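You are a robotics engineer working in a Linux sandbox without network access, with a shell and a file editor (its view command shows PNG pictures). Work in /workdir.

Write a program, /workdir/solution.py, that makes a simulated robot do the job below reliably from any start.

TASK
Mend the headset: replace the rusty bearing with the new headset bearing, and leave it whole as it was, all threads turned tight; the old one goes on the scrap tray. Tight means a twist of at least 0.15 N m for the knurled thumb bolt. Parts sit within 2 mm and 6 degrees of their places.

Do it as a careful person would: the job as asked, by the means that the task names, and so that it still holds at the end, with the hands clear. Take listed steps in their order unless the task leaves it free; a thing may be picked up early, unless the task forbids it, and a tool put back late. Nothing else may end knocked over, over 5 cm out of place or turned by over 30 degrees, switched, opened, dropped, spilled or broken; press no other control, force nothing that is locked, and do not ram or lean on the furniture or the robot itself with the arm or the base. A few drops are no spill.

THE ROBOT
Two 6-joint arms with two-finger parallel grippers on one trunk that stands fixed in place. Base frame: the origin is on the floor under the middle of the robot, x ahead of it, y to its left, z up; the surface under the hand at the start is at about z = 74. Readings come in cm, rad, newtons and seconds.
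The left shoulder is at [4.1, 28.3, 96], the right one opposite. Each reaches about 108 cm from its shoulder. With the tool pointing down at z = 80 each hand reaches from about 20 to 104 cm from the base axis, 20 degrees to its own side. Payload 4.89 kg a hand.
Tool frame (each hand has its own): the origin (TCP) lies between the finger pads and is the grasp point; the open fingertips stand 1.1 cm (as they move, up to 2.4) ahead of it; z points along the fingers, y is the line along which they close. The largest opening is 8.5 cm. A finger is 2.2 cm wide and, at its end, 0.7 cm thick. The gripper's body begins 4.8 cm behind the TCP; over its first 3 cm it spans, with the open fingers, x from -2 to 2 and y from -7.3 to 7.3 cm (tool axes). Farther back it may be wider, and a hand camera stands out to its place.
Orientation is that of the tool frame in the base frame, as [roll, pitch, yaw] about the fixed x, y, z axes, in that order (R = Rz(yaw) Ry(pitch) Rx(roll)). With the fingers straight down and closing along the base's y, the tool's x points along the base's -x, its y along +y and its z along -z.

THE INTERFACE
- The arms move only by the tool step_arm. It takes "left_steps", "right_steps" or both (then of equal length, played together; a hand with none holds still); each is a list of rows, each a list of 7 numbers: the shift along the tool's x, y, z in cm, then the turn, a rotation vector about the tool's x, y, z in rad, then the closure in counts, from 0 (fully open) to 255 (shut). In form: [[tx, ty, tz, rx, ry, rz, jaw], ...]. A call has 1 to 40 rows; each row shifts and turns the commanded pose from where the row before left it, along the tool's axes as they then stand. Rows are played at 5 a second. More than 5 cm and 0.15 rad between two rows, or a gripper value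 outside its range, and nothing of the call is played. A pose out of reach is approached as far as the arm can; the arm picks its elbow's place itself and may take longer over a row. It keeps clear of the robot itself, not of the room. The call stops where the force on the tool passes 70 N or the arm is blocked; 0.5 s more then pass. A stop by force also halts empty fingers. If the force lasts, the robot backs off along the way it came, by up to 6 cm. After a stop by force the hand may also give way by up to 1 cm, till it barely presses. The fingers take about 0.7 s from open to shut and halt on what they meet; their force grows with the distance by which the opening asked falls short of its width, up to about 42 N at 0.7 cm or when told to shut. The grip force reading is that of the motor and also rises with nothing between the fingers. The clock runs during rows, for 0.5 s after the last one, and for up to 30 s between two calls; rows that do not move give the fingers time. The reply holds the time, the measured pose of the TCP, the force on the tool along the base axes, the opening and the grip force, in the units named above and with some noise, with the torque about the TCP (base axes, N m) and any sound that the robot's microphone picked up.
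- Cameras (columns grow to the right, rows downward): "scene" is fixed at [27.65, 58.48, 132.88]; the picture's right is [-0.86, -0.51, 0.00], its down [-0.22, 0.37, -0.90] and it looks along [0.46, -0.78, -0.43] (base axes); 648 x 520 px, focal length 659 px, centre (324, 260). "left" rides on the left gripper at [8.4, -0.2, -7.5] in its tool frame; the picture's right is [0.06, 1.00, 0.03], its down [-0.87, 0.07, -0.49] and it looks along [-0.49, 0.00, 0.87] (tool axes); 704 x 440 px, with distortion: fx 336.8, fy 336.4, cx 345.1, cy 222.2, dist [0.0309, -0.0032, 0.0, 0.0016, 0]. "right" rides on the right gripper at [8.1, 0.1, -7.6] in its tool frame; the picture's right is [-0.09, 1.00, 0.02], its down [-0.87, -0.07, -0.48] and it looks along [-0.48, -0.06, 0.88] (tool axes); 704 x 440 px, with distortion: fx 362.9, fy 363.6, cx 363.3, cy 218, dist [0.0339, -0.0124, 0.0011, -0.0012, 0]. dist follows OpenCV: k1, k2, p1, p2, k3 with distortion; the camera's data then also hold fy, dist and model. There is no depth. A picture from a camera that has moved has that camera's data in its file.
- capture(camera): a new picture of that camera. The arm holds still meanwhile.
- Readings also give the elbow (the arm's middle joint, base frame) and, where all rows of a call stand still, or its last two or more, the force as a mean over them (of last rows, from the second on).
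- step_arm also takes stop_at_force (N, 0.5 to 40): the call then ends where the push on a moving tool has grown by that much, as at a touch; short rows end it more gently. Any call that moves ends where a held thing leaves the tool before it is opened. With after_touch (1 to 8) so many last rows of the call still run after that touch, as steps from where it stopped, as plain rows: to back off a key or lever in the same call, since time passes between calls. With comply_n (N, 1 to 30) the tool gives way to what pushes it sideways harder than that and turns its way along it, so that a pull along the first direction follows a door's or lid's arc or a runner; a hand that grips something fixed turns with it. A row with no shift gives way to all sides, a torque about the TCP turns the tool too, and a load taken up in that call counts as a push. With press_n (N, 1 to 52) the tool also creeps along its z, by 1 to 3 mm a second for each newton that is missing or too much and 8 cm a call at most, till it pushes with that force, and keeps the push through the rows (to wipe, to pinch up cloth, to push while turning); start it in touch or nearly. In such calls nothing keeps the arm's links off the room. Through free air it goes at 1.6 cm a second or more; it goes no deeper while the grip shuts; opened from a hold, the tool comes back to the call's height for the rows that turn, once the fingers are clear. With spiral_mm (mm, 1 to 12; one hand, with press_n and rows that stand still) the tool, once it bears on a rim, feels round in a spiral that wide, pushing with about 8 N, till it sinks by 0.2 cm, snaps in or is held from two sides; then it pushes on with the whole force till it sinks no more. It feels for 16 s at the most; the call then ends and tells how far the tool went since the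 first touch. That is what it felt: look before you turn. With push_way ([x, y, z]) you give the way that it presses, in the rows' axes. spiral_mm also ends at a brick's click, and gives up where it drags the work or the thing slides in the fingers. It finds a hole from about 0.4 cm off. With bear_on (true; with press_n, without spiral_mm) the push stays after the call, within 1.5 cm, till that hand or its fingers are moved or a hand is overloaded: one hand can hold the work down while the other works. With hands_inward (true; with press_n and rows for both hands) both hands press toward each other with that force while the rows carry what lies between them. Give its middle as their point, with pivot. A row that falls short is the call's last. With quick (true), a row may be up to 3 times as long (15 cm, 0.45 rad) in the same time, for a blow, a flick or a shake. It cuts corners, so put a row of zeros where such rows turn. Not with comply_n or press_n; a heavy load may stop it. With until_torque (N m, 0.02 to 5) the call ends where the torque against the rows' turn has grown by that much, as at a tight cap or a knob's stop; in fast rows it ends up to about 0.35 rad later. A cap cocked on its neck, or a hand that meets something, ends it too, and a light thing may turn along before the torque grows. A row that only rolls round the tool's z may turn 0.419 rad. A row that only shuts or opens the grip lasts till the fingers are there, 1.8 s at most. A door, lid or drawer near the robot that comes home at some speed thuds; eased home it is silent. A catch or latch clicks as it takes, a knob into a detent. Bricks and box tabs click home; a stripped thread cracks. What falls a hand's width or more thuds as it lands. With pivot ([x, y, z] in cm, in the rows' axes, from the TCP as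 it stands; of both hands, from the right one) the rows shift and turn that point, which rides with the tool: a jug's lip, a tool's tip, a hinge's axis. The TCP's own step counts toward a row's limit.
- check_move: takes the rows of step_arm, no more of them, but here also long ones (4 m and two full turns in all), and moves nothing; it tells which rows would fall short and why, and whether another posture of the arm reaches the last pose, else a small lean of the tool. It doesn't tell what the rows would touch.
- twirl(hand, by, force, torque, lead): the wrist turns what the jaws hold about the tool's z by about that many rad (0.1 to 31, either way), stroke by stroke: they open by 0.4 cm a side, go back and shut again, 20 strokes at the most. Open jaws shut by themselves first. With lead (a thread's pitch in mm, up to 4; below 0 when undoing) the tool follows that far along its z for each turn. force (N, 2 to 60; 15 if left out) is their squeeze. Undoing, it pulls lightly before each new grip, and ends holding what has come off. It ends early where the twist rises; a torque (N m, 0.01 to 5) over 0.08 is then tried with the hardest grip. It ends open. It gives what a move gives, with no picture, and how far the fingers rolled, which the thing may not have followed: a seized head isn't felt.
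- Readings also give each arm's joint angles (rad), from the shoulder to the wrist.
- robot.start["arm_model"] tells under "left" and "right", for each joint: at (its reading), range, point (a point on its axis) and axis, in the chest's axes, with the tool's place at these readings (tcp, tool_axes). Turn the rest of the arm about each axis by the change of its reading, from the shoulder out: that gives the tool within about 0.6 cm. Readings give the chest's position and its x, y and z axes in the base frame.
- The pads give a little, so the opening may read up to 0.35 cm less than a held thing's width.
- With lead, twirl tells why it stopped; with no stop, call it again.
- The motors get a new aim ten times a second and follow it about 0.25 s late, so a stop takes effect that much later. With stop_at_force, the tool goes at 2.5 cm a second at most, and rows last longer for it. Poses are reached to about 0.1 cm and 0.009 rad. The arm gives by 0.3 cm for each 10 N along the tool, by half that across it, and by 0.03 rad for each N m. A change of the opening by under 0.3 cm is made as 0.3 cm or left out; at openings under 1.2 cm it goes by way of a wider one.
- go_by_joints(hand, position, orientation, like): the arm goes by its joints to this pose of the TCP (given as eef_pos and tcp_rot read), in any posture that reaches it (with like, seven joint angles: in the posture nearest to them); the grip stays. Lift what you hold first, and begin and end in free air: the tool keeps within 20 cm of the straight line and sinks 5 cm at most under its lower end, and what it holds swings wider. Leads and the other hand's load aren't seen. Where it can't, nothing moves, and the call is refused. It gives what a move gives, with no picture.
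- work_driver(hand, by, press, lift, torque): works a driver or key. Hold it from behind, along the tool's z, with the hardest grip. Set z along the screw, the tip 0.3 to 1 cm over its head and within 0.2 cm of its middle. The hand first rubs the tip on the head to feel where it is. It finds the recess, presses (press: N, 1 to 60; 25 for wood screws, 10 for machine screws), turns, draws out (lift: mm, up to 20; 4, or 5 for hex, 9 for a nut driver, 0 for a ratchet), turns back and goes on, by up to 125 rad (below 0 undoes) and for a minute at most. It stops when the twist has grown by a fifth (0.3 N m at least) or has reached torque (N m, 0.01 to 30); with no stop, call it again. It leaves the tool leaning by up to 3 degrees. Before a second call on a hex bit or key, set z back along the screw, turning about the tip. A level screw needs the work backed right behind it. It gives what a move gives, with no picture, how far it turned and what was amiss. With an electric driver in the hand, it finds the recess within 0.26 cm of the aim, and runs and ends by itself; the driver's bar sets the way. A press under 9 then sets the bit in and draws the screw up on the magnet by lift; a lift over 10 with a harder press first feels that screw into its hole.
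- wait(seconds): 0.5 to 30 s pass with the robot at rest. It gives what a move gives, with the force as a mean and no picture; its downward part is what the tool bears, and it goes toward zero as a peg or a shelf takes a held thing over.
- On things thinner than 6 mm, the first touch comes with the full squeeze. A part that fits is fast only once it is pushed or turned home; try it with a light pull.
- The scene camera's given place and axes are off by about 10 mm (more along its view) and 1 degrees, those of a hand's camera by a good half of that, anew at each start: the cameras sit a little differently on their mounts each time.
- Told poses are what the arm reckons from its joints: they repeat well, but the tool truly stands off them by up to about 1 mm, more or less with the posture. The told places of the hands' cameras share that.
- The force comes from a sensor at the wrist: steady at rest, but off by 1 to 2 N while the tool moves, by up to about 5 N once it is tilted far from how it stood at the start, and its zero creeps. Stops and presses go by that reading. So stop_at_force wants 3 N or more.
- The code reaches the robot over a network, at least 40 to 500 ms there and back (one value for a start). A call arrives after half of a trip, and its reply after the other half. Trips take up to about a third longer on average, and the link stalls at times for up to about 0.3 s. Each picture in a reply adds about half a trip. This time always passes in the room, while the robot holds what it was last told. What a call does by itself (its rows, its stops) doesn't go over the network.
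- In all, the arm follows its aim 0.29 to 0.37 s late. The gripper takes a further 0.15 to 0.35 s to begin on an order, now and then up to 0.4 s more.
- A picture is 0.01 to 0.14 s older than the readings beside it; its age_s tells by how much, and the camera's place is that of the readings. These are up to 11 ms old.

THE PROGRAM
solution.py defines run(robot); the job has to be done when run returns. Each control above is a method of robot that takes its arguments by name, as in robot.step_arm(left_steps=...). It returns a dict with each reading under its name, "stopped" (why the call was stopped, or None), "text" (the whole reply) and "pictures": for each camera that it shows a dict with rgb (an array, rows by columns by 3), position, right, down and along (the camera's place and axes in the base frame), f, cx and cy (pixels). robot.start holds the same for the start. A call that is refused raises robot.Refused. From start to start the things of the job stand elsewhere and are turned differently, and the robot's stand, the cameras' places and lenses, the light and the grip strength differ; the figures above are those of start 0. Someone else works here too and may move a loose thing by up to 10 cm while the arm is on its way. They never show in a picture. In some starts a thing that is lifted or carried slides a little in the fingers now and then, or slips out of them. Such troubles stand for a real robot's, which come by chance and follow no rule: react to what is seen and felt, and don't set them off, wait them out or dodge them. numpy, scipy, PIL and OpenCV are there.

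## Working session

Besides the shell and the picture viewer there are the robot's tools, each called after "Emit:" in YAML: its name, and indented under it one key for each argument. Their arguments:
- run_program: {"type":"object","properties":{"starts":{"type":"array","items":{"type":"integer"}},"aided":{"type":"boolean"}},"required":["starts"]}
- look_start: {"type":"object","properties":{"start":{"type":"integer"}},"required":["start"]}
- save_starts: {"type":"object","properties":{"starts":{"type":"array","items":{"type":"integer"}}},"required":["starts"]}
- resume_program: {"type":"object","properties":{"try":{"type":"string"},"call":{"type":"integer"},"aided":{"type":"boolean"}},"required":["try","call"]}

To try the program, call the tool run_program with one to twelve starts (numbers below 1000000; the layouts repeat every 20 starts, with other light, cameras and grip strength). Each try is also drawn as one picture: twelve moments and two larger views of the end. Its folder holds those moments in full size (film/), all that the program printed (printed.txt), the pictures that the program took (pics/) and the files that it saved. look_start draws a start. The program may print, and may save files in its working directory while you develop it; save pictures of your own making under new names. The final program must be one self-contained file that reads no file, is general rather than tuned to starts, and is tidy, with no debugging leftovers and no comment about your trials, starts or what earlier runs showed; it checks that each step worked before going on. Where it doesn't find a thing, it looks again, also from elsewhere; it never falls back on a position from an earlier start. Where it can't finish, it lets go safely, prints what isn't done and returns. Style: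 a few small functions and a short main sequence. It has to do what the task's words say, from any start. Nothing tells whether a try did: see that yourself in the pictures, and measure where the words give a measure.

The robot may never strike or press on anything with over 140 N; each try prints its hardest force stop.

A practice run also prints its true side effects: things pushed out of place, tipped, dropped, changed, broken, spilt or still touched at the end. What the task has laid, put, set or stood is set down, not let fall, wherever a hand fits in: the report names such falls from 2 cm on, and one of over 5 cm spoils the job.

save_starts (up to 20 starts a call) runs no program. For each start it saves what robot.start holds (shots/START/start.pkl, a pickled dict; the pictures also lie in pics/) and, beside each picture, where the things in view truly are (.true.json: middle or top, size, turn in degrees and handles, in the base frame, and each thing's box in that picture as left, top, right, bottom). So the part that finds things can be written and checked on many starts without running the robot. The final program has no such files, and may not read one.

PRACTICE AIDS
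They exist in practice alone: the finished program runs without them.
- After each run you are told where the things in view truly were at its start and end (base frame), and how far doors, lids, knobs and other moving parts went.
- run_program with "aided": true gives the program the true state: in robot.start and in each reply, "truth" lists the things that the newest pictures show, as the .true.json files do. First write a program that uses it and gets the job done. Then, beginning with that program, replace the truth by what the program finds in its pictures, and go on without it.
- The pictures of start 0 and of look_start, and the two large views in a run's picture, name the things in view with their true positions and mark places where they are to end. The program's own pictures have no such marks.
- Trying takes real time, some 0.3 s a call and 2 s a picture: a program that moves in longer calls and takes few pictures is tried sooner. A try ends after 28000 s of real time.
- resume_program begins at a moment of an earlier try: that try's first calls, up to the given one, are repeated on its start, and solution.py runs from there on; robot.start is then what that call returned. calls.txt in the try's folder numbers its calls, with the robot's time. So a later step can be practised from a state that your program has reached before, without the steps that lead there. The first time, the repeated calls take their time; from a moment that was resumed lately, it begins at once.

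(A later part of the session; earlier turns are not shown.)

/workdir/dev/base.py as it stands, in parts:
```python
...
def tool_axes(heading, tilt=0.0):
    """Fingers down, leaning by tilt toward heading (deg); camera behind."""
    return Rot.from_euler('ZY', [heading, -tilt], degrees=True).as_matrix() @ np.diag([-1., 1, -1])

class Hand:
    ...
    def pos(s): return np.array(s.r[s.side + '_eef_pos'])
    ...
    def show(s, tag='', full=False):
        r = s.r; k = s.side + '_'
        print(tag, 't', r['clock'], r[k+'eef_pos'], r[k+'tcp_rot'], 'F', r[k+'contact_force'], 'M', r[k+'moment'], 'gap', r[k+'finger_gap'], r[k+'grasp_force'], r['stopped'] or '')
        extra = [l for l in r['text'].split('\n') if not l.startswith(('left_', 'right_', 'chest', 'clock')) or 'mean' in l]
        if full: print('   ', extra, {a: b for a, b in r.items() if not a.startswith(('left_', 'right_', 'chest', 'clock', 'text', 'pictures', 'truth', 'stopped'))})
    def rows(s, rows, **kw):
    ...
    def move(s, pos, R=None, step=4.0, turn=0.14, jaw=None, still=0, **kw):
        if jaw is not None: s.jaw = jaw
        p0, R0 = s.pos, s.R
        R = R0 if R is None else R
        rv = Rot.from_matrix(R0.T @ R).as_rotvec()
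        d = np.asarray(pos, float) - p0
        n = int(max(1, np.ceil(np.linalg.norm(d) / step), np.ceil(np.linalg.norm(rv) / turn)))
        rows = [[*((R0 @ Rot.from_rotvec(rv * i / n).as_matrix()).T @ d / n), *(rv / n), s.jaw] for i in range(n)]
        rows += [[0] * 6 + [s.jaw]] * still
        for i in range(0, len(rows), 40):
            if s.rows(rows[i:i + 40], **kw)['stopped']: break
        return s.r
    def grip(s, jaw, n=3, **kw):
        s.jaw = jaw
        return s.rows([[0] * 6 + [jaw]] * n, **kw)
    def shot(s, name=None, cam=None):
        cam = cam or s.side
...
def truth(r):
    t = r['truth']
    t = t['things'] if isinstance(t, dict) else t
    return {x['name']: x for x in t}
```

```bash
cd /workdir; ls runs/002_start0 runs/002_start0/pics | tr '\n' ' '; head -c 700 runs/002_start0/printed.txt; cat > dev/sheet.py <<'EOF'
import sys,cv2,numpy as np,pickle
def load(f):
    return cv2.cvtColor(pickle.load(open(f,'rb'))['rgb'],cv2.COLOR_RGB2BGR) if f.endswith('pkl') else cv2.imread(f)
def sheet(ims,cols,out='tmp/a.jpg',scale=1):
    h=max(i.shape[0] for i in ims);w=max(i.shape[1] for i in ims)
    rows=-(-len(ims)//cols);m=np.zeros((rows*h,cols*w,3),np.uint8)
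    for k,i in enumerate(ims): m[k//cols*h:k//cols*h+i.shape[0],k%cols*w:k%cols*w+i.shape[1]]=i
    cv2.imwrite(out,cv2.resize(m,None,fx=scale,fy=scale,interpolation=cv2.INTER_AREA if scale<1 else cv2.INTER_CUBIC),[cv2.IMWRITE_JPEG_QUALITY,92])
if __name__=='__main__':
    sheet([load(f) for f in sys.argv[3:]],int(sys.argv[1]),scale=float(sys.argv[2]))
EOF
cd runs/002_start0; F=$(for n in right1 right2 right3 right4 right5 right7 right9 right11 s2; do echo $PWD/$n.pkl; done); cd /workdir; python3 dev/sheet.py 3 0.9 $F
```

```text
runs/002_start0: calls.txt film film.png l1.pkl pics printed.txt right1.pkl right11.pkl right2.pkl right3.pkl right4.pkl right5.pkl right6.pkl right7.pkl right8.pkl right9.pkl s1.pkl s2.pkl solution.py  runs/002_start0/pics: 000_left.json 000_left.png 000_right.json 000_right.png 000_scene.json 000_scene.png 002_right.json 002_right.png 004_right.json 004_right.png 007_right.json 007_right.png 009_right.json 009_right.png 012_right.json 012_right.png 014_right.json 014_right.png 017_right.json 017_right.png 019_right.json 019_right.png 023_right.json 023_right.png 024_scene.json 024_scene.png 026_right.json 026_right.png 027_scene.json 027_scene.png 028_left.json 028_left.png [{'name': 'headset bearing', 'centre': [82.9, 2.2, 76.4], 'size': [4.1, 4.1, 0.7], 'yaw': 86.0, 'tilt': 0, 'foot_top_z': [76.0, 76.7]}, {'name': 'head tube', 'centre': [63.3, -5.4, 84.5], 'size': [8.1, 4.8, 9.0], 'yaw': -105.0, 'tilt': 0, 'foot_top_z': [80.0, 89.0]}, {'name': 'bearing cover', 'centre': [62.9, -7.0, 89.4], 'size': [4.7, 4.7, 0.9], 'yaw': -105.0, 'tilt': 0, 'foot_top_z': [89.0, 89.9]}, {'name': 'headset spacer', 'centre': [62.9, -7.0, 90.5], 'size': [3.6, 3.6, 1.2], 'yaw': -105.0, 'tilt': 0, 'foot_top_z': [89.9, 91.1]}, {'name': 'handlebar stem', 'centre': [62.4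, -9.1, 93.1], 'size': [9.7, 4.0, 4.0], 'yaw': -105.0, 'tilt': 0, 'foot_top_z': [91.0, 95.1]}, {'name': 'top cap', 'c
```

View /workdir/tmp/a.jpg

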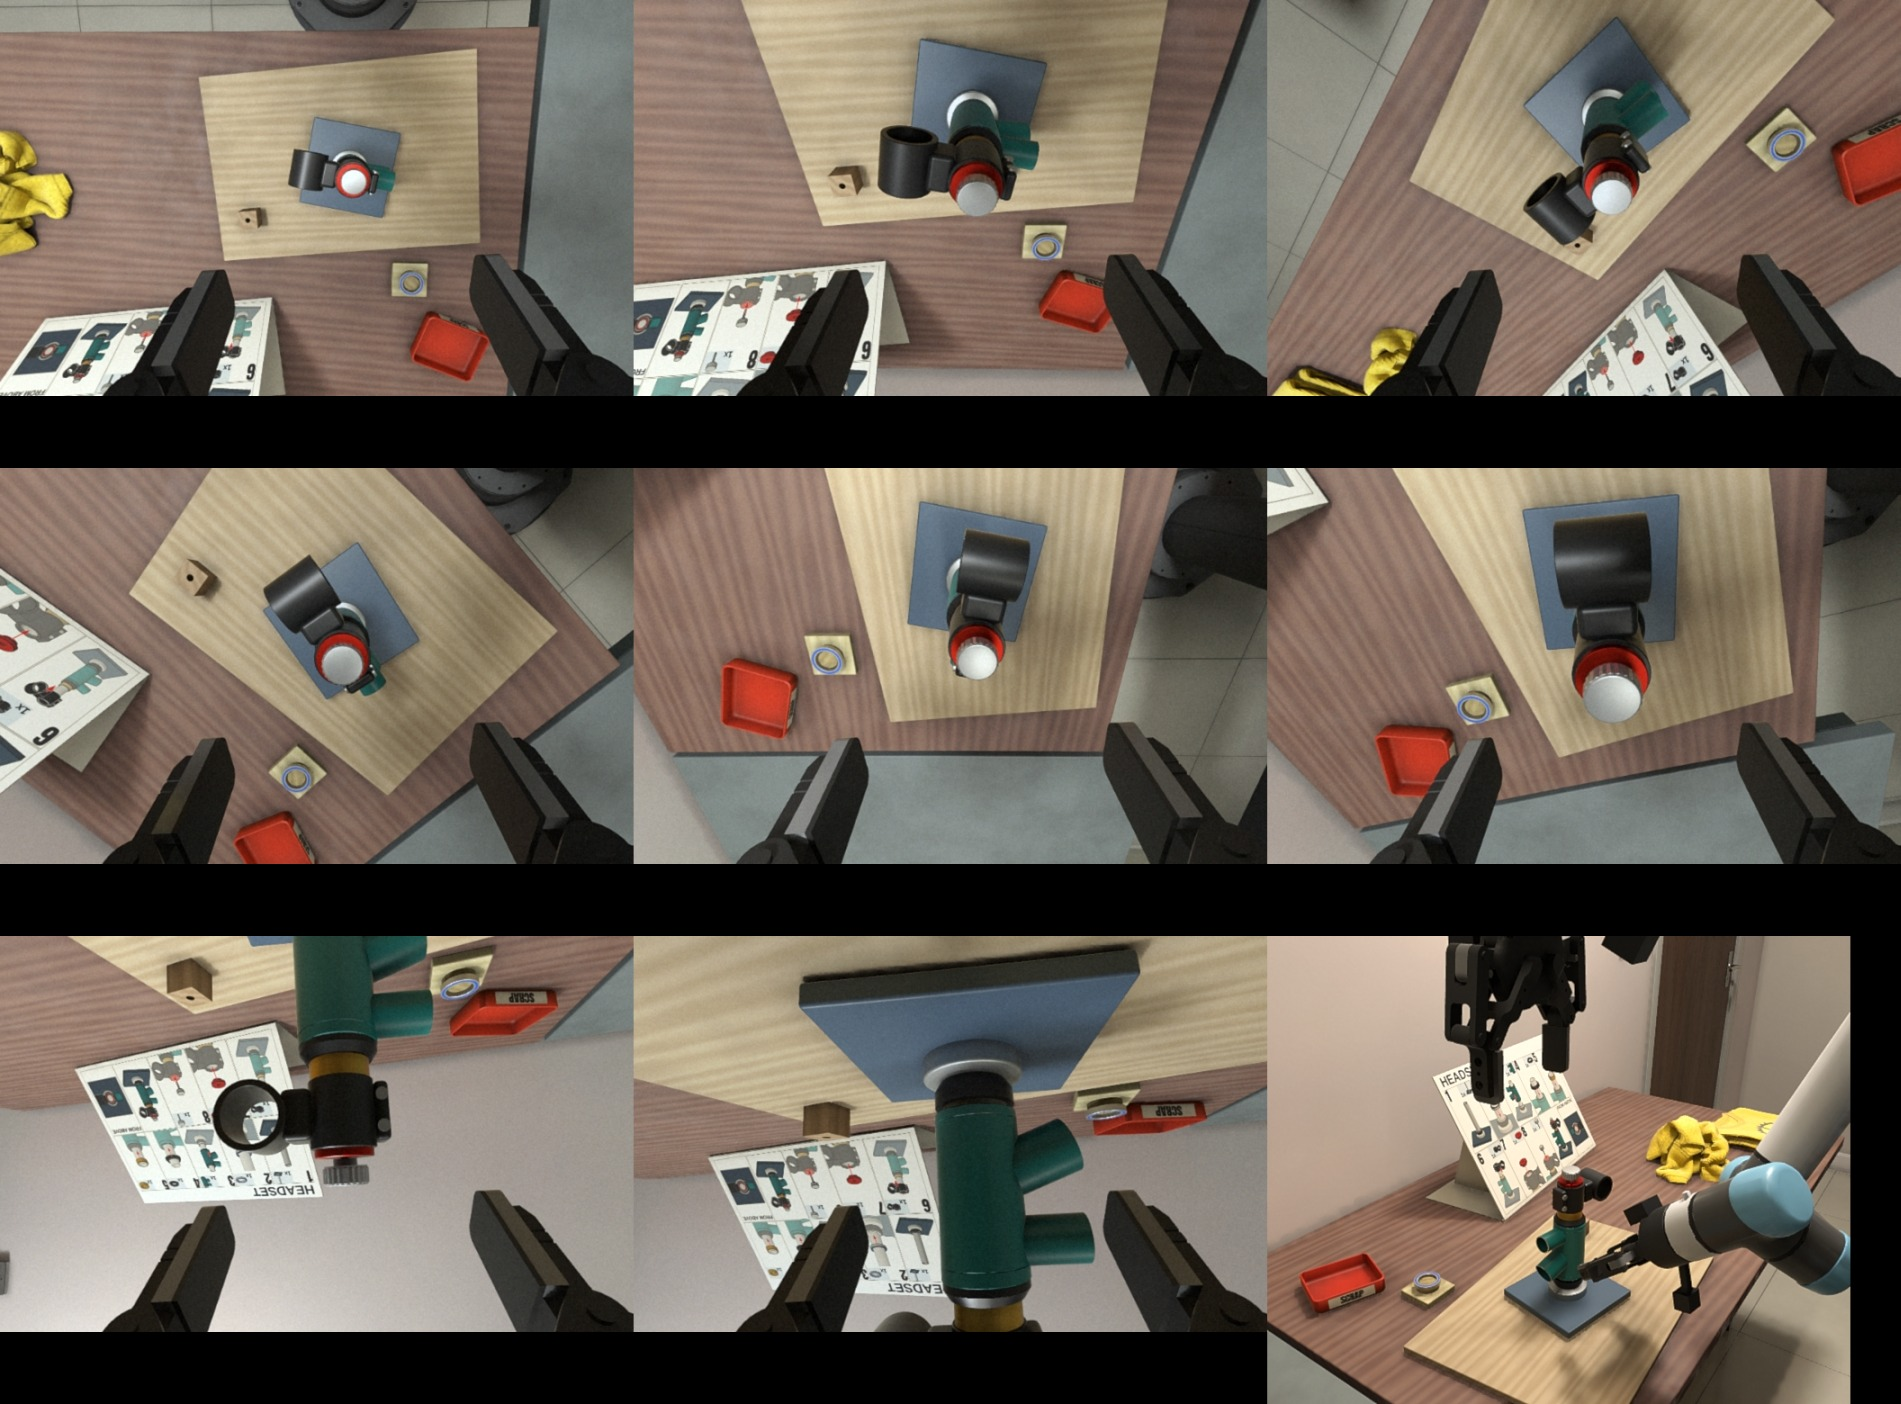

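```bash
cd /workdir; cat > dev/cam.py <<'EOF'
import numpy as np, cv2, pickle
from scipy.spatial.transform import Rotation as Rot
from scipy.optimize import least_squares
np.set_printoptions(precision=3,suppress=True,linewidth=150)
class Cam:
    def __init__(s,p,cal=np.zeros(6)):
        if isinstance(p,str): p=pickle.load(open(p,'rb'))
        s.p=p; s.rgb=p['rgb']
        A=np.array([p['right'],p['down'],p['along']]).T
        s.pos=p['position']+A@cal[:3]; s.A=A@Rot.from_rotvec(cal[3:]).as_matrix()
        s.K=np.array([[p['f'],0,p['cx']],[0,p.get('fy',p['f']),p['cy']],[0,0,1]]); s.d=np.array(p.get('dist',np.zeros(5)),float)
    def proj(s,X):
        X=np.asarray(X,float); q=(X-s.pos)@s.A
        x,y=q[...,0]/q[...,2],q[...,1]/q[...,2]; r=x*x+y*y; k1,k2,p1,p2,k3=s.d
        g=1+r*(k1+r*(k2+r*k3))
        return np.stack([(x*g+2*p1*x*y+p2*(r+2*x*x))*s.K[0,0]+s.K[0,2],(y*g+p1*(r+2*y*y)+2*p2*x*y)*s.K[1,1]+s.K[1,2]],-1)
    def ray(s,uv):
        n=cv2.undistortPoints(np.asarray(uv,float).reshape(-1,1,2),s.K,s.d).reshape(-1,2)
        return np.c_[n,np.ones(len(n))]@s.A.T
    def at(s,uv,z):
        r=s.ray(uv); return s.pos+r*((z-s.pos[2])/r[:,2])[:,None]
    def ortho(s,o,a,b,w,h,ppc):
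        u,v=np.meshgrid((np.arange(int(w*ppc))/ppc-w/2),(np.arange(int(h*ppc))/ppc-h/2))
        m=s.proj(np.asarray(o,float)+u[...,None]*np.asarray(a)+v[...,None]*np.asarray(b)).astype(np.float32)
        return cv2.remap(s.rgb[...,::-1].copy(),m[...,0],m[...,1],cv2.INTER_CUBIC)
def grid(im,w,h,ppc,u0=0,v0=0,step=1,sv=-1):
    im=im.copy(); o=im.copy()
    for u in np.arange(np.ceil((u0-w/2)/step)*step,u0+w/2,step):
        x=int(round((u-u0+w/2)*ppc)); cv2.line(o,(x,0),(x,9999),(0,255,255),1); cv2.putText(im,f'{u:g}',(x+2,12),0,.4,(255,255,255),1); cv2.putText(o,f'{u:g}',(x+2,12),0,.4,(255,255,255),1)
    for v in np.arange(np.ceil((v0-h/2)/step)*step,v0+h/2,step):
        y=int(round((sv*(v-v0)+h/2)*ppc)); cv2.line(o,(0,y),(9999,y),(0,255,255),1); cv2.putText(im,f'{v:g}',(2,y-2),0,.4,(255,255,255),1); cv2.putText(o,f'{v:g}',(2,y-2),0,.4,(255,255,255),1)
    return cv2.addWeighted(im,.7,o,.3,0)
def sift_cal(files):
    P=[pickle.load(open(f,'rb')) for f in files]; C=[Cam(p) for p in P]
    sift=cv2.SIFT_create(contrastThreshold=0.02); F=[sift.detectAndCompute(cv2.cvtColor(c.rgb,cv2.COLOR_RGB2GRAY),None) for c in C]
    M=[]
    def epi(a,b,ua,ub):
        ra,rb=a.ray(ua),b.ray(ub); n=np.cross(b.pos-a.pos,ra); n/=np.linalg.norm(n,axis=1)[:,None]
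        return (n*rb).sum(1)/np.linalg.norm(rb,axis=1)*360
    for i in range(len(C)):
        for j in range(i):
            m=[a for a,b in cv2.BFMatcher().knnMatch(F[i][1],F[j][1],k=2) if a.distance<.7*b.distance]
            if len(m)<5: continue
            ua=np.array([F[i][0][a.queryIdx].pt for a in m]);ub=np.array([F[j][0][a.trainIdx].pt for a in m])
            ok=(abs(epi(C[i],C[j],ua,ub))<15)&(np.linalg.norm(ua-ub,axis=1)>5)
            if ok.sum()>3: M.append((i,j,ua[ok]-.25,ub[ok]-.25))
    def res(c):
        C=[Cam(p,c) for p in P]
        return np.concatenate([epi(C[i],C[j],a,b) for i,j,a,b in M]+[c[:3]/1,c[3:]/.02])
    c=np.zeros(6)
    for fs in (3,1,.4): r=least_squares(res,c,loss='cauchy',f_scale=fs,x_scale=[1,1,1,.02,.02,.02]); c=r.x
    print('cal',c,len(r.fun),np.median(abs(r.fun)))
    return c
EOF
cat > tmp/t.py <<'EOF'
import sys; sys.path.insert(0,'dev')
from cam import *; from sheet import sheet
d='runs/002_start0/'
c=sift_cal([d+f'right{i}.pkl' for i in (1,2,3,4,5,6,7,8,9,11)])
np.save('tmp/cal0.npy',c)
C=Cam(d+'right4.pkl',c); print(C.at([[189/.9,(578-468)/.9]],78.2))
C=Cam(d+'right1.pkl',c); print(C.at([[248/.9,220/.9]],78.2), C.at(np.array([[199,77],[476,49],[480,242],[225,260]])/.9,75.2))
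a=np.radians(-105); e=np.array([np.cos(a),np.sin(a),0])
C=Cam(d+'right9.pkl',c); print(C.pos)
g=lambda im:(255*(im/255.)**.6).astype(np.uint8)
i1=grid(g(C.ortho(np.array([62.9,-7,93])+2*e,e,[0,0,-1],12,11,65)),12,11,65,2,93)
C=Cam(d+'right11.pkl',c); print(C.pos)
i2=grid(g(C.ortho(np.array([62.9,-7,83.5])-1*e,e,[0,0,-1],12,16,45)),12,16,45,-1,83.5)
sheet([i1,i2],2)
EOF
python3 tmp/t.py
```

```text
cal [-0.079 -0.041 -0.039  0.01   0.004  0.003] 1257 0.35531806604454136
[[ 70.211 -23.926  78.2  ]]
[[ 70.058 -23.77   78.2  ]] [[ 46.805 -29.982  75.2  ]
 [ 46.238  13.649  75.2  ]
 [ 76.896  14.183  75.2  ]
 [ 77.516 -29.488  75.2  ]]
[44.544 -2.019 96.409]
[44.771 -2.018 84.883]
```

View /workdir/tmp/a.jpg

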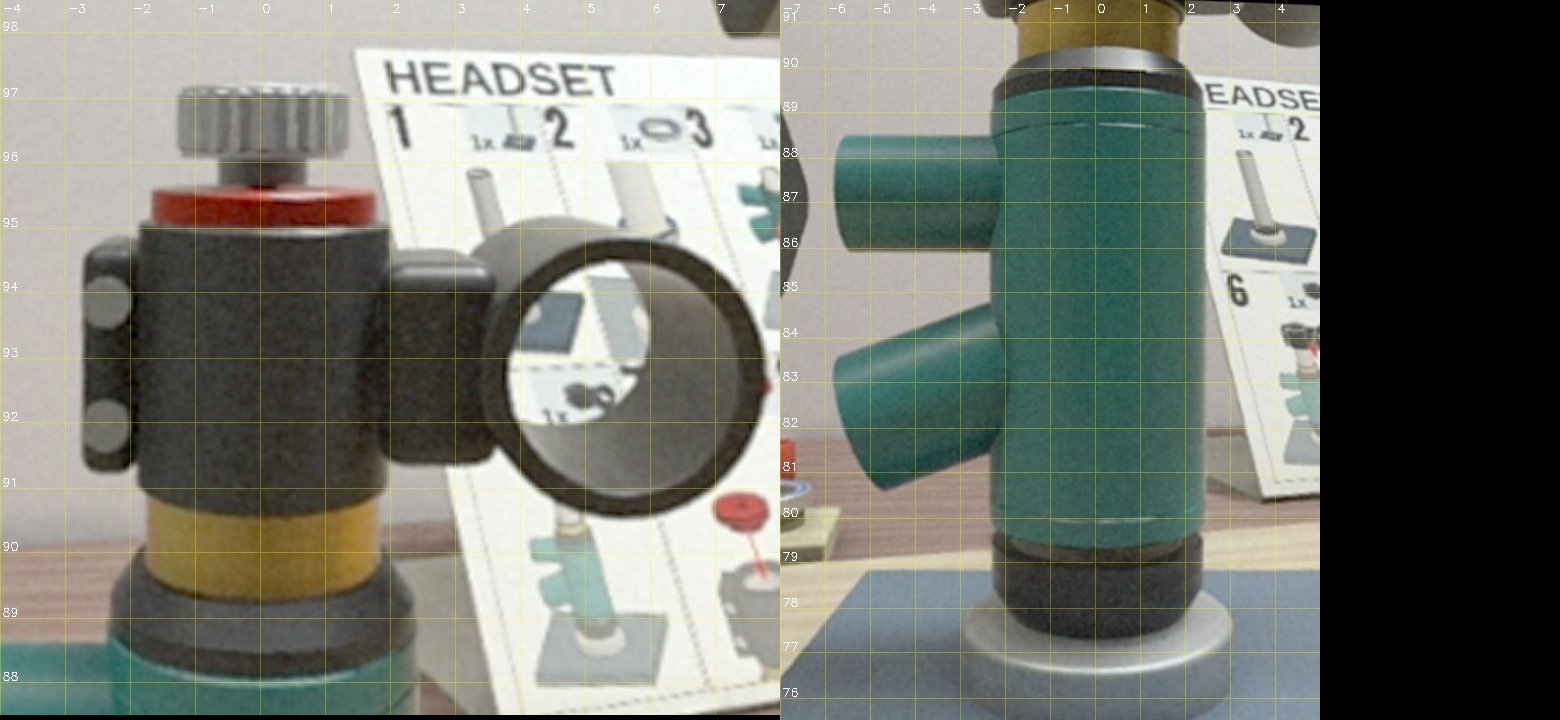

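```bash
cd /workdir; cat > dev/e2.py <<'EOF'
def run(robot):
    H = Hand(robot, 'right')
    H.move([52, -20, 82], tool_axes(0)); H.show()
    for jaw in (0, 80, 115, 150, 180, 255):
        H.move([52, -20, 78.5], tool_axes(0), jaw=jaw, still=5); H.show(f'jaw {jaw}')
        H.move([52, -20, 75.5], tool_axes(0), step=0.1, stop_at_force=4); H.show('  touch', jaw == 0)
        H.r = robot.wait(seconds=0.5); H.show('  wait')
    H.move([52, -20, 104], jaw=100)
    H.move([62.9, -7, 102], tool_axes(0)); H.show()
    H.move([62.9, -7, 98.5], tool_axes(0), step=1, still=2); H.show(); H.shot()
    H.grip(255, 5); H.show('grip', True); H.shot()
    H.grip(140, 5); H.show('open')
    H.move([62.9, -7, 98.5], tool_axes(90), still=2); H.show()
    H.grip(255, 5); H.show('grip', True); H.shot()
    for i in range(4):
        H.r = robot.twirl(hand='right', by=-12, force=30, lead=-1.0); H.show('twirl', True)
        print(truth(H.shot())['knurled thumb bolt'])
        if 'off' in H.r['text']: break
EOF
cat dev/base.py dev/e2.py > solution.py
```

```text
(no output)
```

Emit:
run_program:
  starts: [0]
  aided: true

```text
start 0: the program ran to its end; ended at 259 s after 35 calls; force stops 0; side effects: top bolt is still touched; picture: runs/003_start0/film.png
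truly, at the start (base frame, cm): headset bearing middle [82.9, 2.2, 76.4], turned 86.0 degrees; head tube middle [63.3, -5.4, 84.5], turned -105.0 degrees; bearing cover middle [62.9, -7.0, 89.4], turned -105.0 degrees; headset spacer middle [62.9, -7.0, 90.5], turned -105.0 degrees; handlebar stem middle [62.4, -9.1, 93.1], turned -105.0 degrees; top cap middle [62.9, -7.0, 95.0], turned -105.0 degrees; knurled thumb bolt middle [62.9, -7.0, 95.2], turned -105.0 degrees; scrap tray middle [95.1, 8.4, 75.3], turned -115.0 degrees
truly, at the end (base frame, cm): headset bearing middle [82.9, 2.2, 76.4], turned 86.0 degrees; head tube middle [63.3, -5.4, 84.5], turned -105.0 degrees; bearing cover middle [62.9, -7.0, 89.4], turned -105.0 degrees; headset spacer middle [62.9, -7.0, 90.5], turned -105.0 degrees; handlebar stem middle [62.4, -9.1, 93.1], turned -105.0 degrees; top cap middle [62.9, -7.1, 95.0], turned -105.0 degrees; knurled thumb bolt middle [62.9, -7.1, 96.2], turned 160.0 degrees; scrap tray middle [95.1, 8.4, 75.3], turned -115.0 degrees; fork stand middle [62.9, -7.0, 85.0], turned -105.0 degrees; headset board middle [61.8, -8.0, 76.1], turned -89.0 degrees
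ait t 44.0 [52.03, -20.01, 77.63] [3.141, 0.0, -3.142] F [-0.2, 0.1, 0.3] M [-0.03, -0.01, 0.02] gap 0.0 30.9 
 t 49.0 [62.89, -6.98, 101.92] [-3.14, 0.002, -3.141] F [-0.1, 0.0, -0.5] M [0.01, 0.01, 0.01] gap 5.21 0.1 
 t 51.9 [62.89, -6.97, 98.54] [-3.14, 0.002, -3.141] F [0.6, 0.0, 0.4] M [-0.01, 0.09, 0.0] gap 5.21 0.0 
grip t 54.7 [62.86, -7.03, 98.47] [-3.136, 0.0, 3.141] F [-0.2, -2.5, 0.3] M [-0.05, -0.05, 0.0] gap 2.52 41.8 
    ['left_mean force: [0.3, 0.19, -0.21]', 'right_mean force: [0.04, -1.6, 0.38]', "right joints allow a turn about the tool's z of: [2.618, -3.316]"] {"right joints allow a turn about the tool's z of": [2.618, -3.316]}
open t 57.3 [62.92, -6.91, 98.49] [3.14, -0.005, 3.141] F [0.6, -0.2, 0.0] M [0.04, 0.08, 0.01] gap 3.84 0.1 
 t 60.9 [62.9, -7.02, 98.46] [3.138, -0.005, -1.567] F [0.5, 0.1, -0.3] M [-0.01, 0.08, 0.01] gap 3.84 0.0 
grip t 63.1 [62.93, -7.02, 98.49] [3.14, -0.005, -1.569] F [3.2, 0.8, -0.1] M [-0.09, 0.05, 0.01] gap 2.52 42.4 
    ['left_mean force: [0.22, 0.2, -0.36]', 'right_mean force: [2.51, 0.74, -0.12]', "right joints allow a turn about the tool's z of: [4.189, -1.745]"] {"right joints allow a turn about the tool's z of": [4.189, -1.745]}
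twirl t 135.9 [62.96, -6.97, 98.71] [-3.133, -0.009, -2.131] F [0.4, 0.5, -1.0] M [-0.09, 0.06, 0.0] gap 3.75 0.1 
    ['left_mean force: [0.06, 0.19, -0.06]', 'right_mean force: [0.33, 0.68, -1.01]', 'fingers rolled: -12.008', 'strokes: 6'] {'fingers rolled': -12.008, 'strokes': 6}
{'name': 'knurled thumb bolt', 'centre': [62.9, -7.0, 95.4], 'size': [2.5, 2.5, 4.0], 'yaw': -136.0, 'tilt': 0, 'foot_top_z': [93.4, 97.4]}
twirl t 204.8 [62.95, -6.98, 99.05] [-3.124, 0.005, -2.692] F [0.4, -0.1, -0.4] M [0.01, 0.08, 0.0] gap 3.75 0.1 
    ['left_mean force: [-0.12, 0.25, -0.06]', 'right_mean force: [0.36, 0.17, -0.3]', 'fingers rolled: -12.008', 'strokes: 6'] {'fingers rolled': -12.008, 'strokes': 6}
{'name': 'knurled thumb bolt', 'centre': [62.9, -7.0, 95.5], 'size': [2.5, 2.5, 4.0], 'yaw': -168.0, 'tilt': 0, 'foot_top_z': [93.5, 97.5]}
twirl t 258.5 [62.9, -7.0, 99.85] [3.128, -0.016, -0.117] F [0.2, -0.1, -1.7] M [0.03, 0.03, 0.0] gap 2.49 41.4 it has come off its thread and is still held
    ['fingers rolled: -12.008', 'strokes: 5', 'stopped: it has come off its thread and is still held'] {'fingers rolled': -12.008, 'strokes': 5}
{'name': 'knurled thumb bolt', 'centre': [62.9, -7.1, 96.2], 'size': [2.5, 2.5, 4.0], 'yaw': 160.0, 'tilt': 2, 'foot_top_z': [94.2, 98.3]}
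```

```bash
cd /workdir; cat $(ls -d runs/* | tail -1)/printed.txt
```

```text
 t 2.5 [52.0, -20.07, 82.08] [-3.14, -0.002, -3.142] F [-0.1, 0.3, 0.2] M [-0.04, 0.01, 0.01] gap 8.51 0.0 
jaw 0 t 4.6 [52.03, -19.98, 78.45] [3.141, 0.0, -3.142] F [0.3, 0.9, -0.1] M [-0.14, 0.06, 0.01] gap 8.51 0.1 
  touch t 10.2 [52.09, -19.99, 76.31] [3.141, 0.0, -3.142] F [-0.2, 0.2, 0.5] M [-0.03, -0.04, 0.03] gap 8.51 0.0 stopped in row 25 (right hand): the force on the tool changed by as much as was asked; the commanded pose now lies on the row's line, as far along as the tool got
    ["right joints allow a turn about the tool's z of: [2.793, -3.142]", "stopped in row 25 (right hand): the force on the tool changed by as much as was asked; the commanded pose now lies on the row's line, as far along as the tool got"] {"right joints allow a turn about the tool's z of": [2.793, -3.142]}
  wait t 11.4 [52.09, -19.99, 76.31] [3.141, 0.0, -3.142] F [-0.2, 0.0, 0.0] M [-0.01, -0.02, 0.02] gap 8.51 0.1 
jaw 80 t 13.5 [51.96, -19.98, 78.55] [3.141, 0.0, -3.142] F [0.3, 0.7, -0.4] M [-0.11, 0.05, -0.01] gap 5.85 0.2 
  touch t 17.3 [51.95, -19.98, 77.17] [3.141, 0.0, -3.142] F [-0.1, 0.7, 0.8] M [-0.08, -0.01, 0.0] gap 5.85 0.0 stopped in row 16 (right hand): the force on the tool changed by as much as was asked; the commanded pose now lies on the row's line, as far along as the tool got
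  wait t 18.5 [51.95, -19.98, 77.17] [3.141, 0.0, -3.142] F [-0.1, 0.6, 0.6] M [-0.08, 0.0, 0.0] gap 5.85 0.0 
jaw 115 t 20.6 [51.98, -19.99, 78.46] [3.141, 0.0, -3.142] F [0.1, 0.4, 0.0] M [-0.04, 0.02, 0.0] gap 4.73 0.0 
  touch t 23.9 [52.02, -19.97, 77.39] [3.141, 0.0, -3.142] F [0.4, 0.6, 0.8] M [-0.08, 0.05, 0.0] gap 4.73 0.0 stopped in row 13 (right hand): the force on the tool changed by as much as was asked; the commanded pose now lies on the row's line, as far along as the tool got
  wait t 25.1 [52.02, -19.97, 77.39] [3.141, 0.0, -3.142] F [0.2, 0.5, 0.5] M [-0.07, 0.03, 0.0] gap 4.73 0.2 
jaw 150 t 27.1 [51.94, -20.01, 78.48] [3.141, 0.0, -3.142] F [0.5, -0.3, -0.7] M [0.05, 0.08, -0.02] gap 3.53 0.2 
  touch t 30.2 [51.98, -20.01, 77.53] [3.141, 0.0, -3.142] F [-0.2, -0.1, 0.6] M [0.01, 0.01, 0.01] gap 3.53 0.2 stopped in row 12 (right hand): the force on the tool changed by as much as was asked; the commanded pose now lies on the row's line, as far along as the tool got
  wait t 31.4 [51.99, -20.01, 77.53] [3.141, 0.0, -3.142] F [-0.2, 0.0, 0.2] M [0.0, -0.01, 0.01] gap 3.53 0.1 
jaw 180 t 33.5 [51.98, -20.01, 78.49] [3.141, 0.0, -3.142] F [0.2, 0.8, -0.7] M [-0.12, 0.03, -0.02] gap 2.52 0.0 
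  touch t 36.5 [52.01, -20.0, 77.62] [3.141, 0.0, -3.142] F [-0.5, 0.2, 0.6] M [-0.01, -0.03, -0.02] gap 2.52 0.0 stopped in row 11 (right hand): the force on the tool changed by as much as was asked; the commanded pose now lies on the row's line, as far along as the tool got
  wait t 37.6 [52.01, -20.0, 77.62] [3.141, 0.0, -3.142] F [-0.1, 0.4, 0.1] M [-0.03, -0.01, -0.01] gap 2.52 0.1 
jaw 255 t 39.9 [51.97, -20.02, 78.47] [3.141, 0.0, -3.142] F [0.5, 0.2, -0.4] M [-0.02, 0.1, -0.01] gap 0.0 30.9 
  touch t 42.8 [52.03, -20.01, 77.63] [3.141, 0.0, -3.142] F [-0.3, 0.2, 0.5] M [-0.01, -0.03, 0.02] gap 0.0 31.8 stopped in row 11 (right hand): the force on the tool changed by as much as was asked; the commanded pose now lies on the row's line, as far along as the tool got
  wait t 44.0 [52.03, -20.01, 77.63] [3.141, 0.0, -3.142] F [-0.2, 0.1, 0.3] M [-0.03, -0.01, 0.02] gap 0.0 30.9 
 t 49.0 [62.89, -6.98, 101.92] [-3.14, 0.002, -3.141] F [-0.1, 0.0, -0.5] M [0.01, 0.01, 0.01] gap 5.21 0.1 
 t 51.9 [62.89, -6.97, 98.54] [-3.14, 0.002, -3.141] F [0.6, 0.0, 0.4] M [-0.01, 0.09, 0.0] gap 5.21 0.0 
grip t 54.7 [62.86, -7.03, 98.47] [-3.136, 0.0, 3.141] F [-0.2, -2.5, 0.3] M [-0.05, -0.05, 0.0] gap 2.52 41.8 
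    ['left_mean force: [0.3, 0.19, -0.21]', 'right_mean force: [0.04, -1.6, 0.38]', "right joints allow a turn about the tool's z of: [2.618, -3.316]"] {"right joints allow a turn about the tool's z of": [2.618, -3.316]}
open t 57.3 [62.92, -6.91, 98.49] [3.14, -0.005, 3.141] F [0.6, -0.2, 0.0] M [0.04, 0.08, 0.01] gap 3.84 0.1 
 t 60.9 [62.9, -7.02, 98.46] [3.138, -0.005, -1.567] F [0.5, 0.1, -0.3] M [-0.01, 0.08, 0.01] gap 3.84 0.0 
grip t 63.1 [62.93, -7.02, 98.49] [3.14, -0.005, -1.569] F [3.2, 0.8, -0.1] M [-0.09, 0.05, 0.01] gap 2.52 42.4 
    ['left_mean force: [0.22, 0.2, -0.36]', 'right_mean force: [2.51, 0.74, -0.12]', "right joints allow a turn about the tool's z of: [4.189, -1.745]"] {"right joints allow a turn about the tool's z of": [4.189, -1.745]}
twirl t 135.9 [62.96, -6.97, 98.71] [-3.133, -0.009, -2.131] F [0.4, 0.5, -1.0] M [-0.09, 0.06, 0.0] gap 3.75 0.1 
    ['left_mean force: [0.06, 0.19, -0.06]', 'right_mean force: [0.33, 0.68, -1.01]', 'fingers rolled: -12.008', 'strokes: 6'] {'fingers rolled': -12.008, 'strokes': 6}
{'name': 'knurled thumb bolt', 'centre': [62.9, -7.0, 95.4], 'size': [2.5, 2.5, 4.0], 'yaw': -136.0, 'tilt': 0, 'foot_top_z': [93.4, 97.4]}
twirl t 204.8 [62.95, -6.98, 99.05] [-3.124, 0.005, -2.692] F [0.4, -0.1, -0.4] M [0.01, 0.08, 0.0] gap 3.75 0.1 
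    ['left_mean force: [-0.12, 0.25, -0.06]', 'right_mean force: [0.36, 0.17, -0.3]', 'fingers rolled: -12.008', 'strokes: 6'] {'fingers rolled': -12.008, 'strokes': 6}
{'name': 'knurled thumb bolt', 'centre': [62.9, -7.0, 95.5], 'size': [2.5, 2.5, 4.0], 'yaw': -168.0, 'tilt': 0, 'foot_top_z': [93.5, 97.5]}
twirl t 258.5 [62.9, -7.0, 99.85] [3.128, -0.016, -0.117] F [0.2, -0.1, -1.7] M [0.03, 0.03, 0.0] gap 2.49 41.4 it has come off its thread and is still held
    ['fingers rolled: -12.008', 'strokes: 5', 'stopped: it has come off its thread and is still held'] {'fingers rolled': -12.008, 'strokes': 5}
{'name': 'knurled thumb bolt', 'centre': [62.9, -7.1, 96.2], 'size': [2.5, 2.5, 4.0], 'yaw': 160.0, 'tilt': 2, 'foot_top_z': [94.2, 98.3]}
```

```bash
cd /workdir; tail -4 runs/003_start0/calls.txt | cut -c1-150; python3 - <<'EOF'
s=open('dev/base.py').read()
s=s.replace("        s.n = 0\n","        s.n = 0\n        s.sync()\n    def sync(s): s.cp, s.cR = s.pos, s.R\n")
s=s.replace("p0, R0 = s.pos, s.R","p0, R0 = s.cp, s.cR")
s=s.replace("""['stopped']: break
        return s.r""","""['stopped']: break
        s.cp, s.cR = p0 + d, R
        if s.r['stopped'] and d @ d > 0: s.cp = p0 + d * ((s.pos - p0) @ d) / (d @ d)
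        return s.r
    def dz(s, dz, **kw): return s.move(s.cp + [0, 0, dz], **kw)
    def toz(s, z, **kw): return s.move([*s.cp[:2], z], **kw)""")
s=s.replace("r['stopped'] or '')","(r['stopped'] or '')[:None if full else 18])")
s=s.replace("""        if full: print('   ', extra, {a: b for a, b in r.items() if not a.startswith(('left_', 'right_', 'chest', 'clock', 'text', 'pictures', 'truth', 'stopped'))})""","""        extra = [l for l in extra if not l.startswith(('right joints', 'left joints', 'stopped', 'left_mean', 'right_mean'))]
        if extra: print('   ', extra)""")
s+='''
def tip(gap): return float(np.interp(gap, [0, 1.5, 2.52, 3.53, 4.73, 5.85, 7.2, 8.51], [2.43, 2.46, 2.41, 2.33, 2.18, 1.96, 1.6, 1.11]))
def jaw_for(gap): return float(np.interp(gap, [0, 2.52, 3.53, 4.73, 5.85, 8.51], [255, 180, 150, 115, 80, 0]))
def tr(p, *names):
    T = truth(p)
    for n in names:
        for k, t in T.items():
            if n in k: print('     TRUE', k, t['centre'], 'yaw', t['yaw'], 'tilt', t['tilt'], t['foot_top_z'])
'''
open('dev/base.py','w').write(s)
EOF
cat > dev/e3.py <<'EOF'
def run(robot):
    H = Hand(robot, 'right'); H.jaw = 255
    A = np.array([62.9, -7.0]); B = 75.2
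    H.dz(4, step=0.5); H.show('lift')
    H.move([70.15, -23.85, 104], tool_axes(75)); H.toz(83.5); H.show(); tr(H.shot('bolt_over'), 'bolt')
    for d in (0.03, 0.03, 0.03, -0.03, -0.03, -0.03):
        H.move(H.cp + [d, d, 0]); print(H.cp, H.pos)
    H.toz(80.4, step=0.15, stop_at_force=4); H.show('in block'); tr(H.shot('bolt_in'), 'bolt')
    H.grip(120); H.dz(4); tr(H.shot('bolt_parked'), 'bolt')
    H.toz(102)
    parts = [('cap', 3.5, 95.15, 94.45, [51, -22]), ('stem', 3.8, 92.5, 91.05, [60, -20]), ('spacer', 3.6, 90.05, 89.85, [51, -13]), ('cover', 4.7, 89.07, 88.95, [50.5, -4])]
    for name, w, ztip, foot, park in parts:
        R = tool_axes(75)
        H.move([*A, 101], R, jaw=jaw_for(w + 1.5)); H.shot(name + '_on')
        H.toz(ztip + tip(w) + 0.5, step=1.5)
        H.toz(ztip + tip(w), step=0.2, stop_at_force=5); H.show(name + ' at')
        H.grip(255); H.show(name + ' grip'); H.shot(name + '_grip')
        H.dz(96.5 - foot, step=0.5, stop_at_force=25); H.show(name + ' lifted'); tr(H.shot(name + '_held'), name, 'stand')
        H.move([*park, H.cp[2]], step=2.5)
        H.toz(B + ztip + tip(w) - foot + 1, step=2.5)
        H.dz(-1.5, step=0.15, stop_at_force=4); H.show(name + ' down'); tr(H.shot(name + '_down'), name)
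        H.grip(jaw_for(w + 1.5)); H.dz(5); tr(H.shot(name + '_parked'), name)
        H.toz(101)
    H.move([*A, 101], R, jaw=jaw_for(6.3)); H.shot('tube_on')
    H.toz(92, step=1.5)
    H.toz(87, step=0.2, stop_at_force=4); H.show('palm'); H.shot('tube_palm'); H.shot('s', 'scene')
EOF
cat dev/base.py dev/e3.py > solution.py
```

```text
32 204.8 s twirl
33 205.0 s capture
34 258.5 s twirl
35 258.7 s capture
```

Emit:
resume_program:
  try: "003_start0"
  call: 34
  aided: true

```text
start 0: the program ran to its end; ended at 388 s after 86 calls; force stops 0; side effects: none; picture: runs/004_start0/film.png
truly, at the start (base frame, cm): headset bearing middle [82.9, 2.2, 76.4], turned 86.0 degrees; head tube middle [63.3, -5.4, 84.5], turned -105.0 degrees; bearing cover middle [62.9, -7.0, 89.4], turned -105.0 degrees; headset spacer middle [62.9, -7.0, 90.5], turned -105.0 degrees; handlebar stem middle [62.4, -9.1, 93.1], turned -105.0 degrees; top cap middle [62.9, -7.0, 95.0], turned -105.0 degrees; knurled thumb bolt middle [62.9, -7.0, 95.2], turned -105.0 degrees; scrap tray middle [95.1, 8.4, 75.3], turned -115.0 degrees
truly, at the end (base frame, cm): headset bearing middle [82.9, 2.2, 76.4], turned 86.0 degrees; head tube middle [63.3, -5.4, 84.5], turned -105.0 degrees; bearing cover middle [50.5, -4.0, 75.7], turned -105.0 degrees; headset spacer middle [51.0, -13.0, 75.8], turned -105.0 degrees; handlebar stem middle [59.5, -22.1, 77.2], turned -105.0 degrees; top cap middle [51.1, -22.1, 75.8], turned -105.0 degrees; knurled thumb bolt middle [70.2, -23.8, 77.7], turned 62.0 degrees; scrap tray middle [95.1, 8.4, 75.3], turned -115.0 degrees; fork stand middle [62.9, -7.0, 85.0], turned -105.0 degrees; headset board middle [61.8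, -8.0, 76.1], turned -89.0 degrees
]
stem at t 310.2 [62.98, -7.08, 94.81] [-3.14, 0.0, -1.834] F [0.0, 0.6, 0.0] M [-0.08, 0.01, 0.03] gap 5.29 0.1 
stem grip t 312.1 [62.98, -7.08, 94.83] [-3.14, 0.0, -1.834] F [0.0, 0.4, 0.5] M [-0.07, 0.01, 0.02] gap 3.89 41.9 
stem lifted t 315.4 [62.93, -7.06, 100.26] [-3.14, 0.002, -1.834] F [-0.3, 0.3, -2.0] M [-0.01, -0.04, 0.0] gap 3.89 41.4 
     TRUE handlebar stem [62.4, -9.1, 98.5] yaw -105.0 tilt 0 [96.5, 100.5]
     TRUE fork stand [62.9, -7.0, 85.0] yaw -105.0 tilt 0 [75.2, 94.8]
stem down t 323.0 [60.1, -20.07, 78.96] [-3.14, 0.002, -1.834] F [0.0, 0.3, -0.8] M [-0.02, 0.0, 0.0] gap 3.89 42.0 stopped in row 9 (
     TRUE handlebar stem [59.5, -22.1, 77.2] yaw -105.0 tilt 0 [75.2, 79.2]
     TRUE handlebar stem [59.5, -22.1, 77.2] yaw -105.0 tilt 0 [75.2, 79.2]
spacer at t 335.6 [62.9, -7.07, 92.47] [-3.14, 0.002, -1.834] F [-0.1, -0.2, -0.1] M [0.05, -0.01, 0.01] gap 5.01 0.1 
spacer grip t 337.7 [62.9, -7.07, 92.48] [-3.14, 0.002, -1.834] F [0.0, -0.2, 0.3] M [0.05, 0.01, 0.01] gap 3.61 41.6 
spacer lifted t 341.6 [62.9, -7.07, 99.14] [-3.14, 0.002, -1.834] F [0.0, 0.2, -1.2] M [0.0, 0.02, -0.01] gap 3.61 41.7 
     TRUE headset spacer [62.9, -7.0, 97.1] yaw -105.0 tilt 0 [96.5, 97.7]
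     TRUE fork stand [62.9, -7.0, 85.0] yaw -105.0 tilt 0 [75.2, 94.8]
spacer down t 349.1 [51.01, -13.06, 77.82] [-3.138, 0.002, -1.834] F [0.2, 0.4, 0.2] M [-0.05, 0.03, 0.02] gap 3.61 42.2 stopped in row 9 (
     TRUE headset spacer [51.0, -13.0, 75.8] yaw -105.0 tilt 0 [75.2, 76.4]
     TRUE headset spacer [51.0, -13.0, 75.8] yaw -105.0 tilt 0 [75.2, 76.4]
cover at t 360.3 [62.96, -7.07, 91.28] [-3.14, 0.002, -1.834] F [0.4, 0.5, 0.2] M [-0.05, 0.06, 0.02] gap 6.16 0.1 
cover grip t 362.1 [62.95, -7.07, 91.3] [-3.138, 0.002, -1.834] F [0.2, 0.2, 0.0] M [-0.01, 0.05, 0.02] gap 4.68 41.7 
cover lifted t 366.5 [62.92, -7.04, 98.79] [-3.14, 0.002, -1.834] F [0.2, -0.6, -0.9] M [0.1, 0.05, 0.0] gap 4.68 40.8 
     TRUE bearing cover [62.9, -7.0, 97.0] yaw -105.0 tilt 0 [96.5, 97.4]
     TRUE fork stand [62.9, -7.0, 85.0] yaw -105.0 tilt 0 [75.2, 94.8]
cover down t 374.0 [50.53, -4.03, 77.54] [-3.14, 0.002, -1.834] F [0.2, -0.1, -0.5] M [0.03, 0.07, 0.01] gap 4.68 41.9 stopped in row 9 (
     TRUE bearing cover [50.5, -4.0, 75.7] yaw -105.0 tilt 0 [75.2, 76.1]
     TRUE bearing cover [50.5, -4.0, 75.7] yaw -105.0 tilt 0 [75.2, 76.1]
palm t 386.8 [62.87, -7.02, 90.02] [-3.14, 0.002, -1.834] F [0.1, 0.0, -0.5] M [0.0, 0.06, 0.02] gap 6.24 0.0 stopped in row 13
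```

```bash
cd /workdir; head -c 3800 $(ls -d runs/* | tail -1)/printed.txt
```

```text
lift t 261.0 [62.92, -7.01, 103.83] [3.128, -0.015, -0.117] F [0.1, 0.6, -1.7] M [-0.08, 0.02, 0.01] gap 2.49 41.8 
 t 266.5 [70.19, -23.85, 83.43] [-3.138, 0.0, -1.834] F [0.8, -0.2, 0.0] M [-0.02, 0.1, 0.01] gap 2.49 41.6 
     TRUE knurled thumb bolt [70.1, -23.8, 79.8] yaw 62.0 tilt 1 [77.8, 81.8]
[ 70.18 -23.82  83.5 ] [ 70.26 -23.84  83.46]
[ 70.21 -23.79  83.5 ] [ 70.26 -23.84  83.46]
[ 70.24 -23.76  83.5 ] [ 70.28 -23.83  83.45]
[ 70.21 -23.79  83.5 ] [ 70.28 -23.83  83.45]
[ 70.18 -23.82  83.5 ] [ 70.26 -23.84  83.45]
[ 70.15 -23.85  83.5 ] [ 70.26 -23.84  83.45]
in block t 277.1 [70.23, -23.83, 81.39] [-3.14, 0.0, -1.834] F [-0.3, -0.1, 0.4] M [0.04, -0.03, 0.02] gap 2.49 42.4 stopped in row 17 
     TRUE knurled thumb bolt [70.2, -23.8, 77.7] yaw 62.0 tilt 1 [75.7, 79.8]
     TRUE knurled thumb bolt [70.2, -23.8, 77.7] yaw 62.0 tilt 0 [75.7, 79.7]
cap at t 287.4 [62.98, -7.02, 97.43] [-3.14, 0.0, -1.834] F [0.4, 0.5, -0.1] M [-0.07, 0.06, 0.02] gap 4.93 0.1 
cap grip t 289.2 [62.98, -7.02, 97.44] [-3.138, 0.0, -1.834] F [0.6, 0.4, 0.0] M [-0.08, 0.08, 0.02] gap 3.47 41.1 
cap lifted t 291.4 [62.95, -7.01, 99.5] [-3.14, 0.0, -1.834] F [-0.4, 0.6, -0.8] M [-0.08, -0.06, -0.01] gap 3.47 41.2 
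     TRUE top cap [62.9, -7.1, 97.1] yaw -105.0 tilt 0 [96.5, 97.7]
     TRUE fork stand [62.9, -7.0, 85.0] yaw -105.0 tilt 0 [75.2, 94.8]
cap down t 299.3 [51.11, -22.04, 78.18] [-3.14, 0.0, -1.834] F [0.5, 0.3, 0.0] M [-0.01, 0.09, 0.02] gap 3.47 41.9 stopped in row 9 (
     TRUE top cap [51.0, -22.1, 75.8] yaw -105.0 tilt 0 [75.2, 76.3]
     TRUE top cap [51.1, -22.1, 75.8] yaw -105.0 tilt 0 [75.2, 76.3]
stem at t 310.2 [62.98, -7.08, 94.81] [-3.14, 0.0, -1.834] F [0.0, 0.6, 0.0] M [-0.08, 0.01, 0.03] gap 5.29 0.1 
stem grip t 312.1 [62.98, -7.08, 94.83] [-3.14, 0.0, -1.834] F [0.0, 0.4, 0.5] M [-0.07, 0.01, 0.02] gap 3.89 41.9 
stem lifted t 315.4 [62.93, -7.06, 100.26] [-3.14, 0.002, -1.834] F [-0.3, 0.3, -2.0] M [-0.01, -0.04, 0.0] gap 3.89 41.4 
     TRUE handlebar stem [62.4, -9.1, 98.5] yaw -105.0 tilt 0 [96.5, 100.5]
     TRUE fork stand [62.9, -7.0, 85.0] yaw -105.0 tilt 0 [75.2, 94.8]
stem down t 323.0 [60.1, -20.07, 78.96] [-3.14, 0.002, -1.834] F [0.0, 0.3, -0.8] M [-0.02, 0.0, 0.0] gap 3.89 42.0 stopped in row 9 (
     TRUE handlebar stem [59.5, -22.1, 77.2] yaw -105.0 tilt 0 [75.2, 79.2]
     TRUE handlebar stem [59.5, -22.1, 77.2] yaw -105.0 tilt 0 [75.2, 79.2]
spacer at t 335.6 [62.9, -7.07, 92.47] [-3.14, 0.002, -1.834] F [-0.1, -0.2, -0.1] M [0.05, -0.01, 0.01] gap 5.01 0.1 
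spacer grip t 337.7 [62.9, -7.07, 92.48] [-3.14, 0.002, -1.834] F [0.0, -0.2, 0.3] M [0.05, 0.01, 0.01] gap 3.61 41.6 
spacer lifted t 341.6 [62.9, -7.07, 99.14] [-3.14, 0.002, -1.834] F [0.0, 0.2, -1.2] M [0.0, 0.02, -0.01] gap 3.61 41.7 
     TRUE headset spacer [62.9, -7.0, 97.1] yaw -105.0 tilt 0 [96.5, 97.7]
     TRUE fork stand [62.9, -7.0, 85.0] yaw -105.0 tilt 0 [75.2, 94.8]
spacer down t 349.1 [51.01, -13.06, 77.82] [-3.138, 0.002, -1.834] F [0.2, 0.4, 0.2] M [-0.05, 0.03, 0.02] gap 3.61 42.2 stopped in row 9 (
     TRUE headset spacer [51.0, -13.0, 75.8] yaw -105.0 tilt 0 [75.2, 76.4]
     TRUE headset spacer [51.0, -13.0, 75.8] yaw -105.0 tilt 0 [75.2, 76.4]
cover at t 360.3 [62.96, -7.07, 91.28] [-3.14, 0.002, -1.834] F [0.4, 0.5, 0.2] M [-0.05, 0.06, 0.02] gap 6.16 0.1 
cover grip t 362.1 [62.95, -7.07, 91.3] [-3.138, 0.002, -1.834] F [0.2, 0.2, 0.0] M [-0.01, 0.05, 0.02] gap 4.68 41.7 
cover lifted t 366.5 [62.92, -7.04, 98.79] [-3.14, 0.002, -1.834] F [0.2, -0.6, -0.9] M [0.1, 0.05, 0.0] gap 4.68 40.8 
     TRUE bearing cover [62.9, -7.0, 97.0] yaw -105.0 tilt 0 [96.5, 97.4]
     TRUE fork stand [62.9, -7.0, 85.0] yaw -105.0 tilt 0 [75.2, 94.8]
cover down t 374.0 [50.53, -4.03, 77.54] [-3.14, 0.002, -1.834] F [0.2, -0.1, -0.5] M 
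```

```bash
cd /workdir; cat > tmp/t.py <<'EOF'
import sys; sys.path.insert(0,'dev')
from sheet import *
d='runs/004_start0/'
ims=[]
for n in 'bolt_over bolt_parked cap_on cap_grip cap_held cap_parked stem_on stem_held stem_parked spacer_on spacer_held spacer_parked cover_on cover_held cover_parked tube_on'.split():
    im=load(d+n+'.pkl')[100:420,220:520].copy(); cv2.putText(im,n,(3,14),0,.5,(0,255,255),1); ims.append(im)
sheet(ims,4,scale=1.3)
EOF
python3 tmp/t.py
```

```text
(no output)
```

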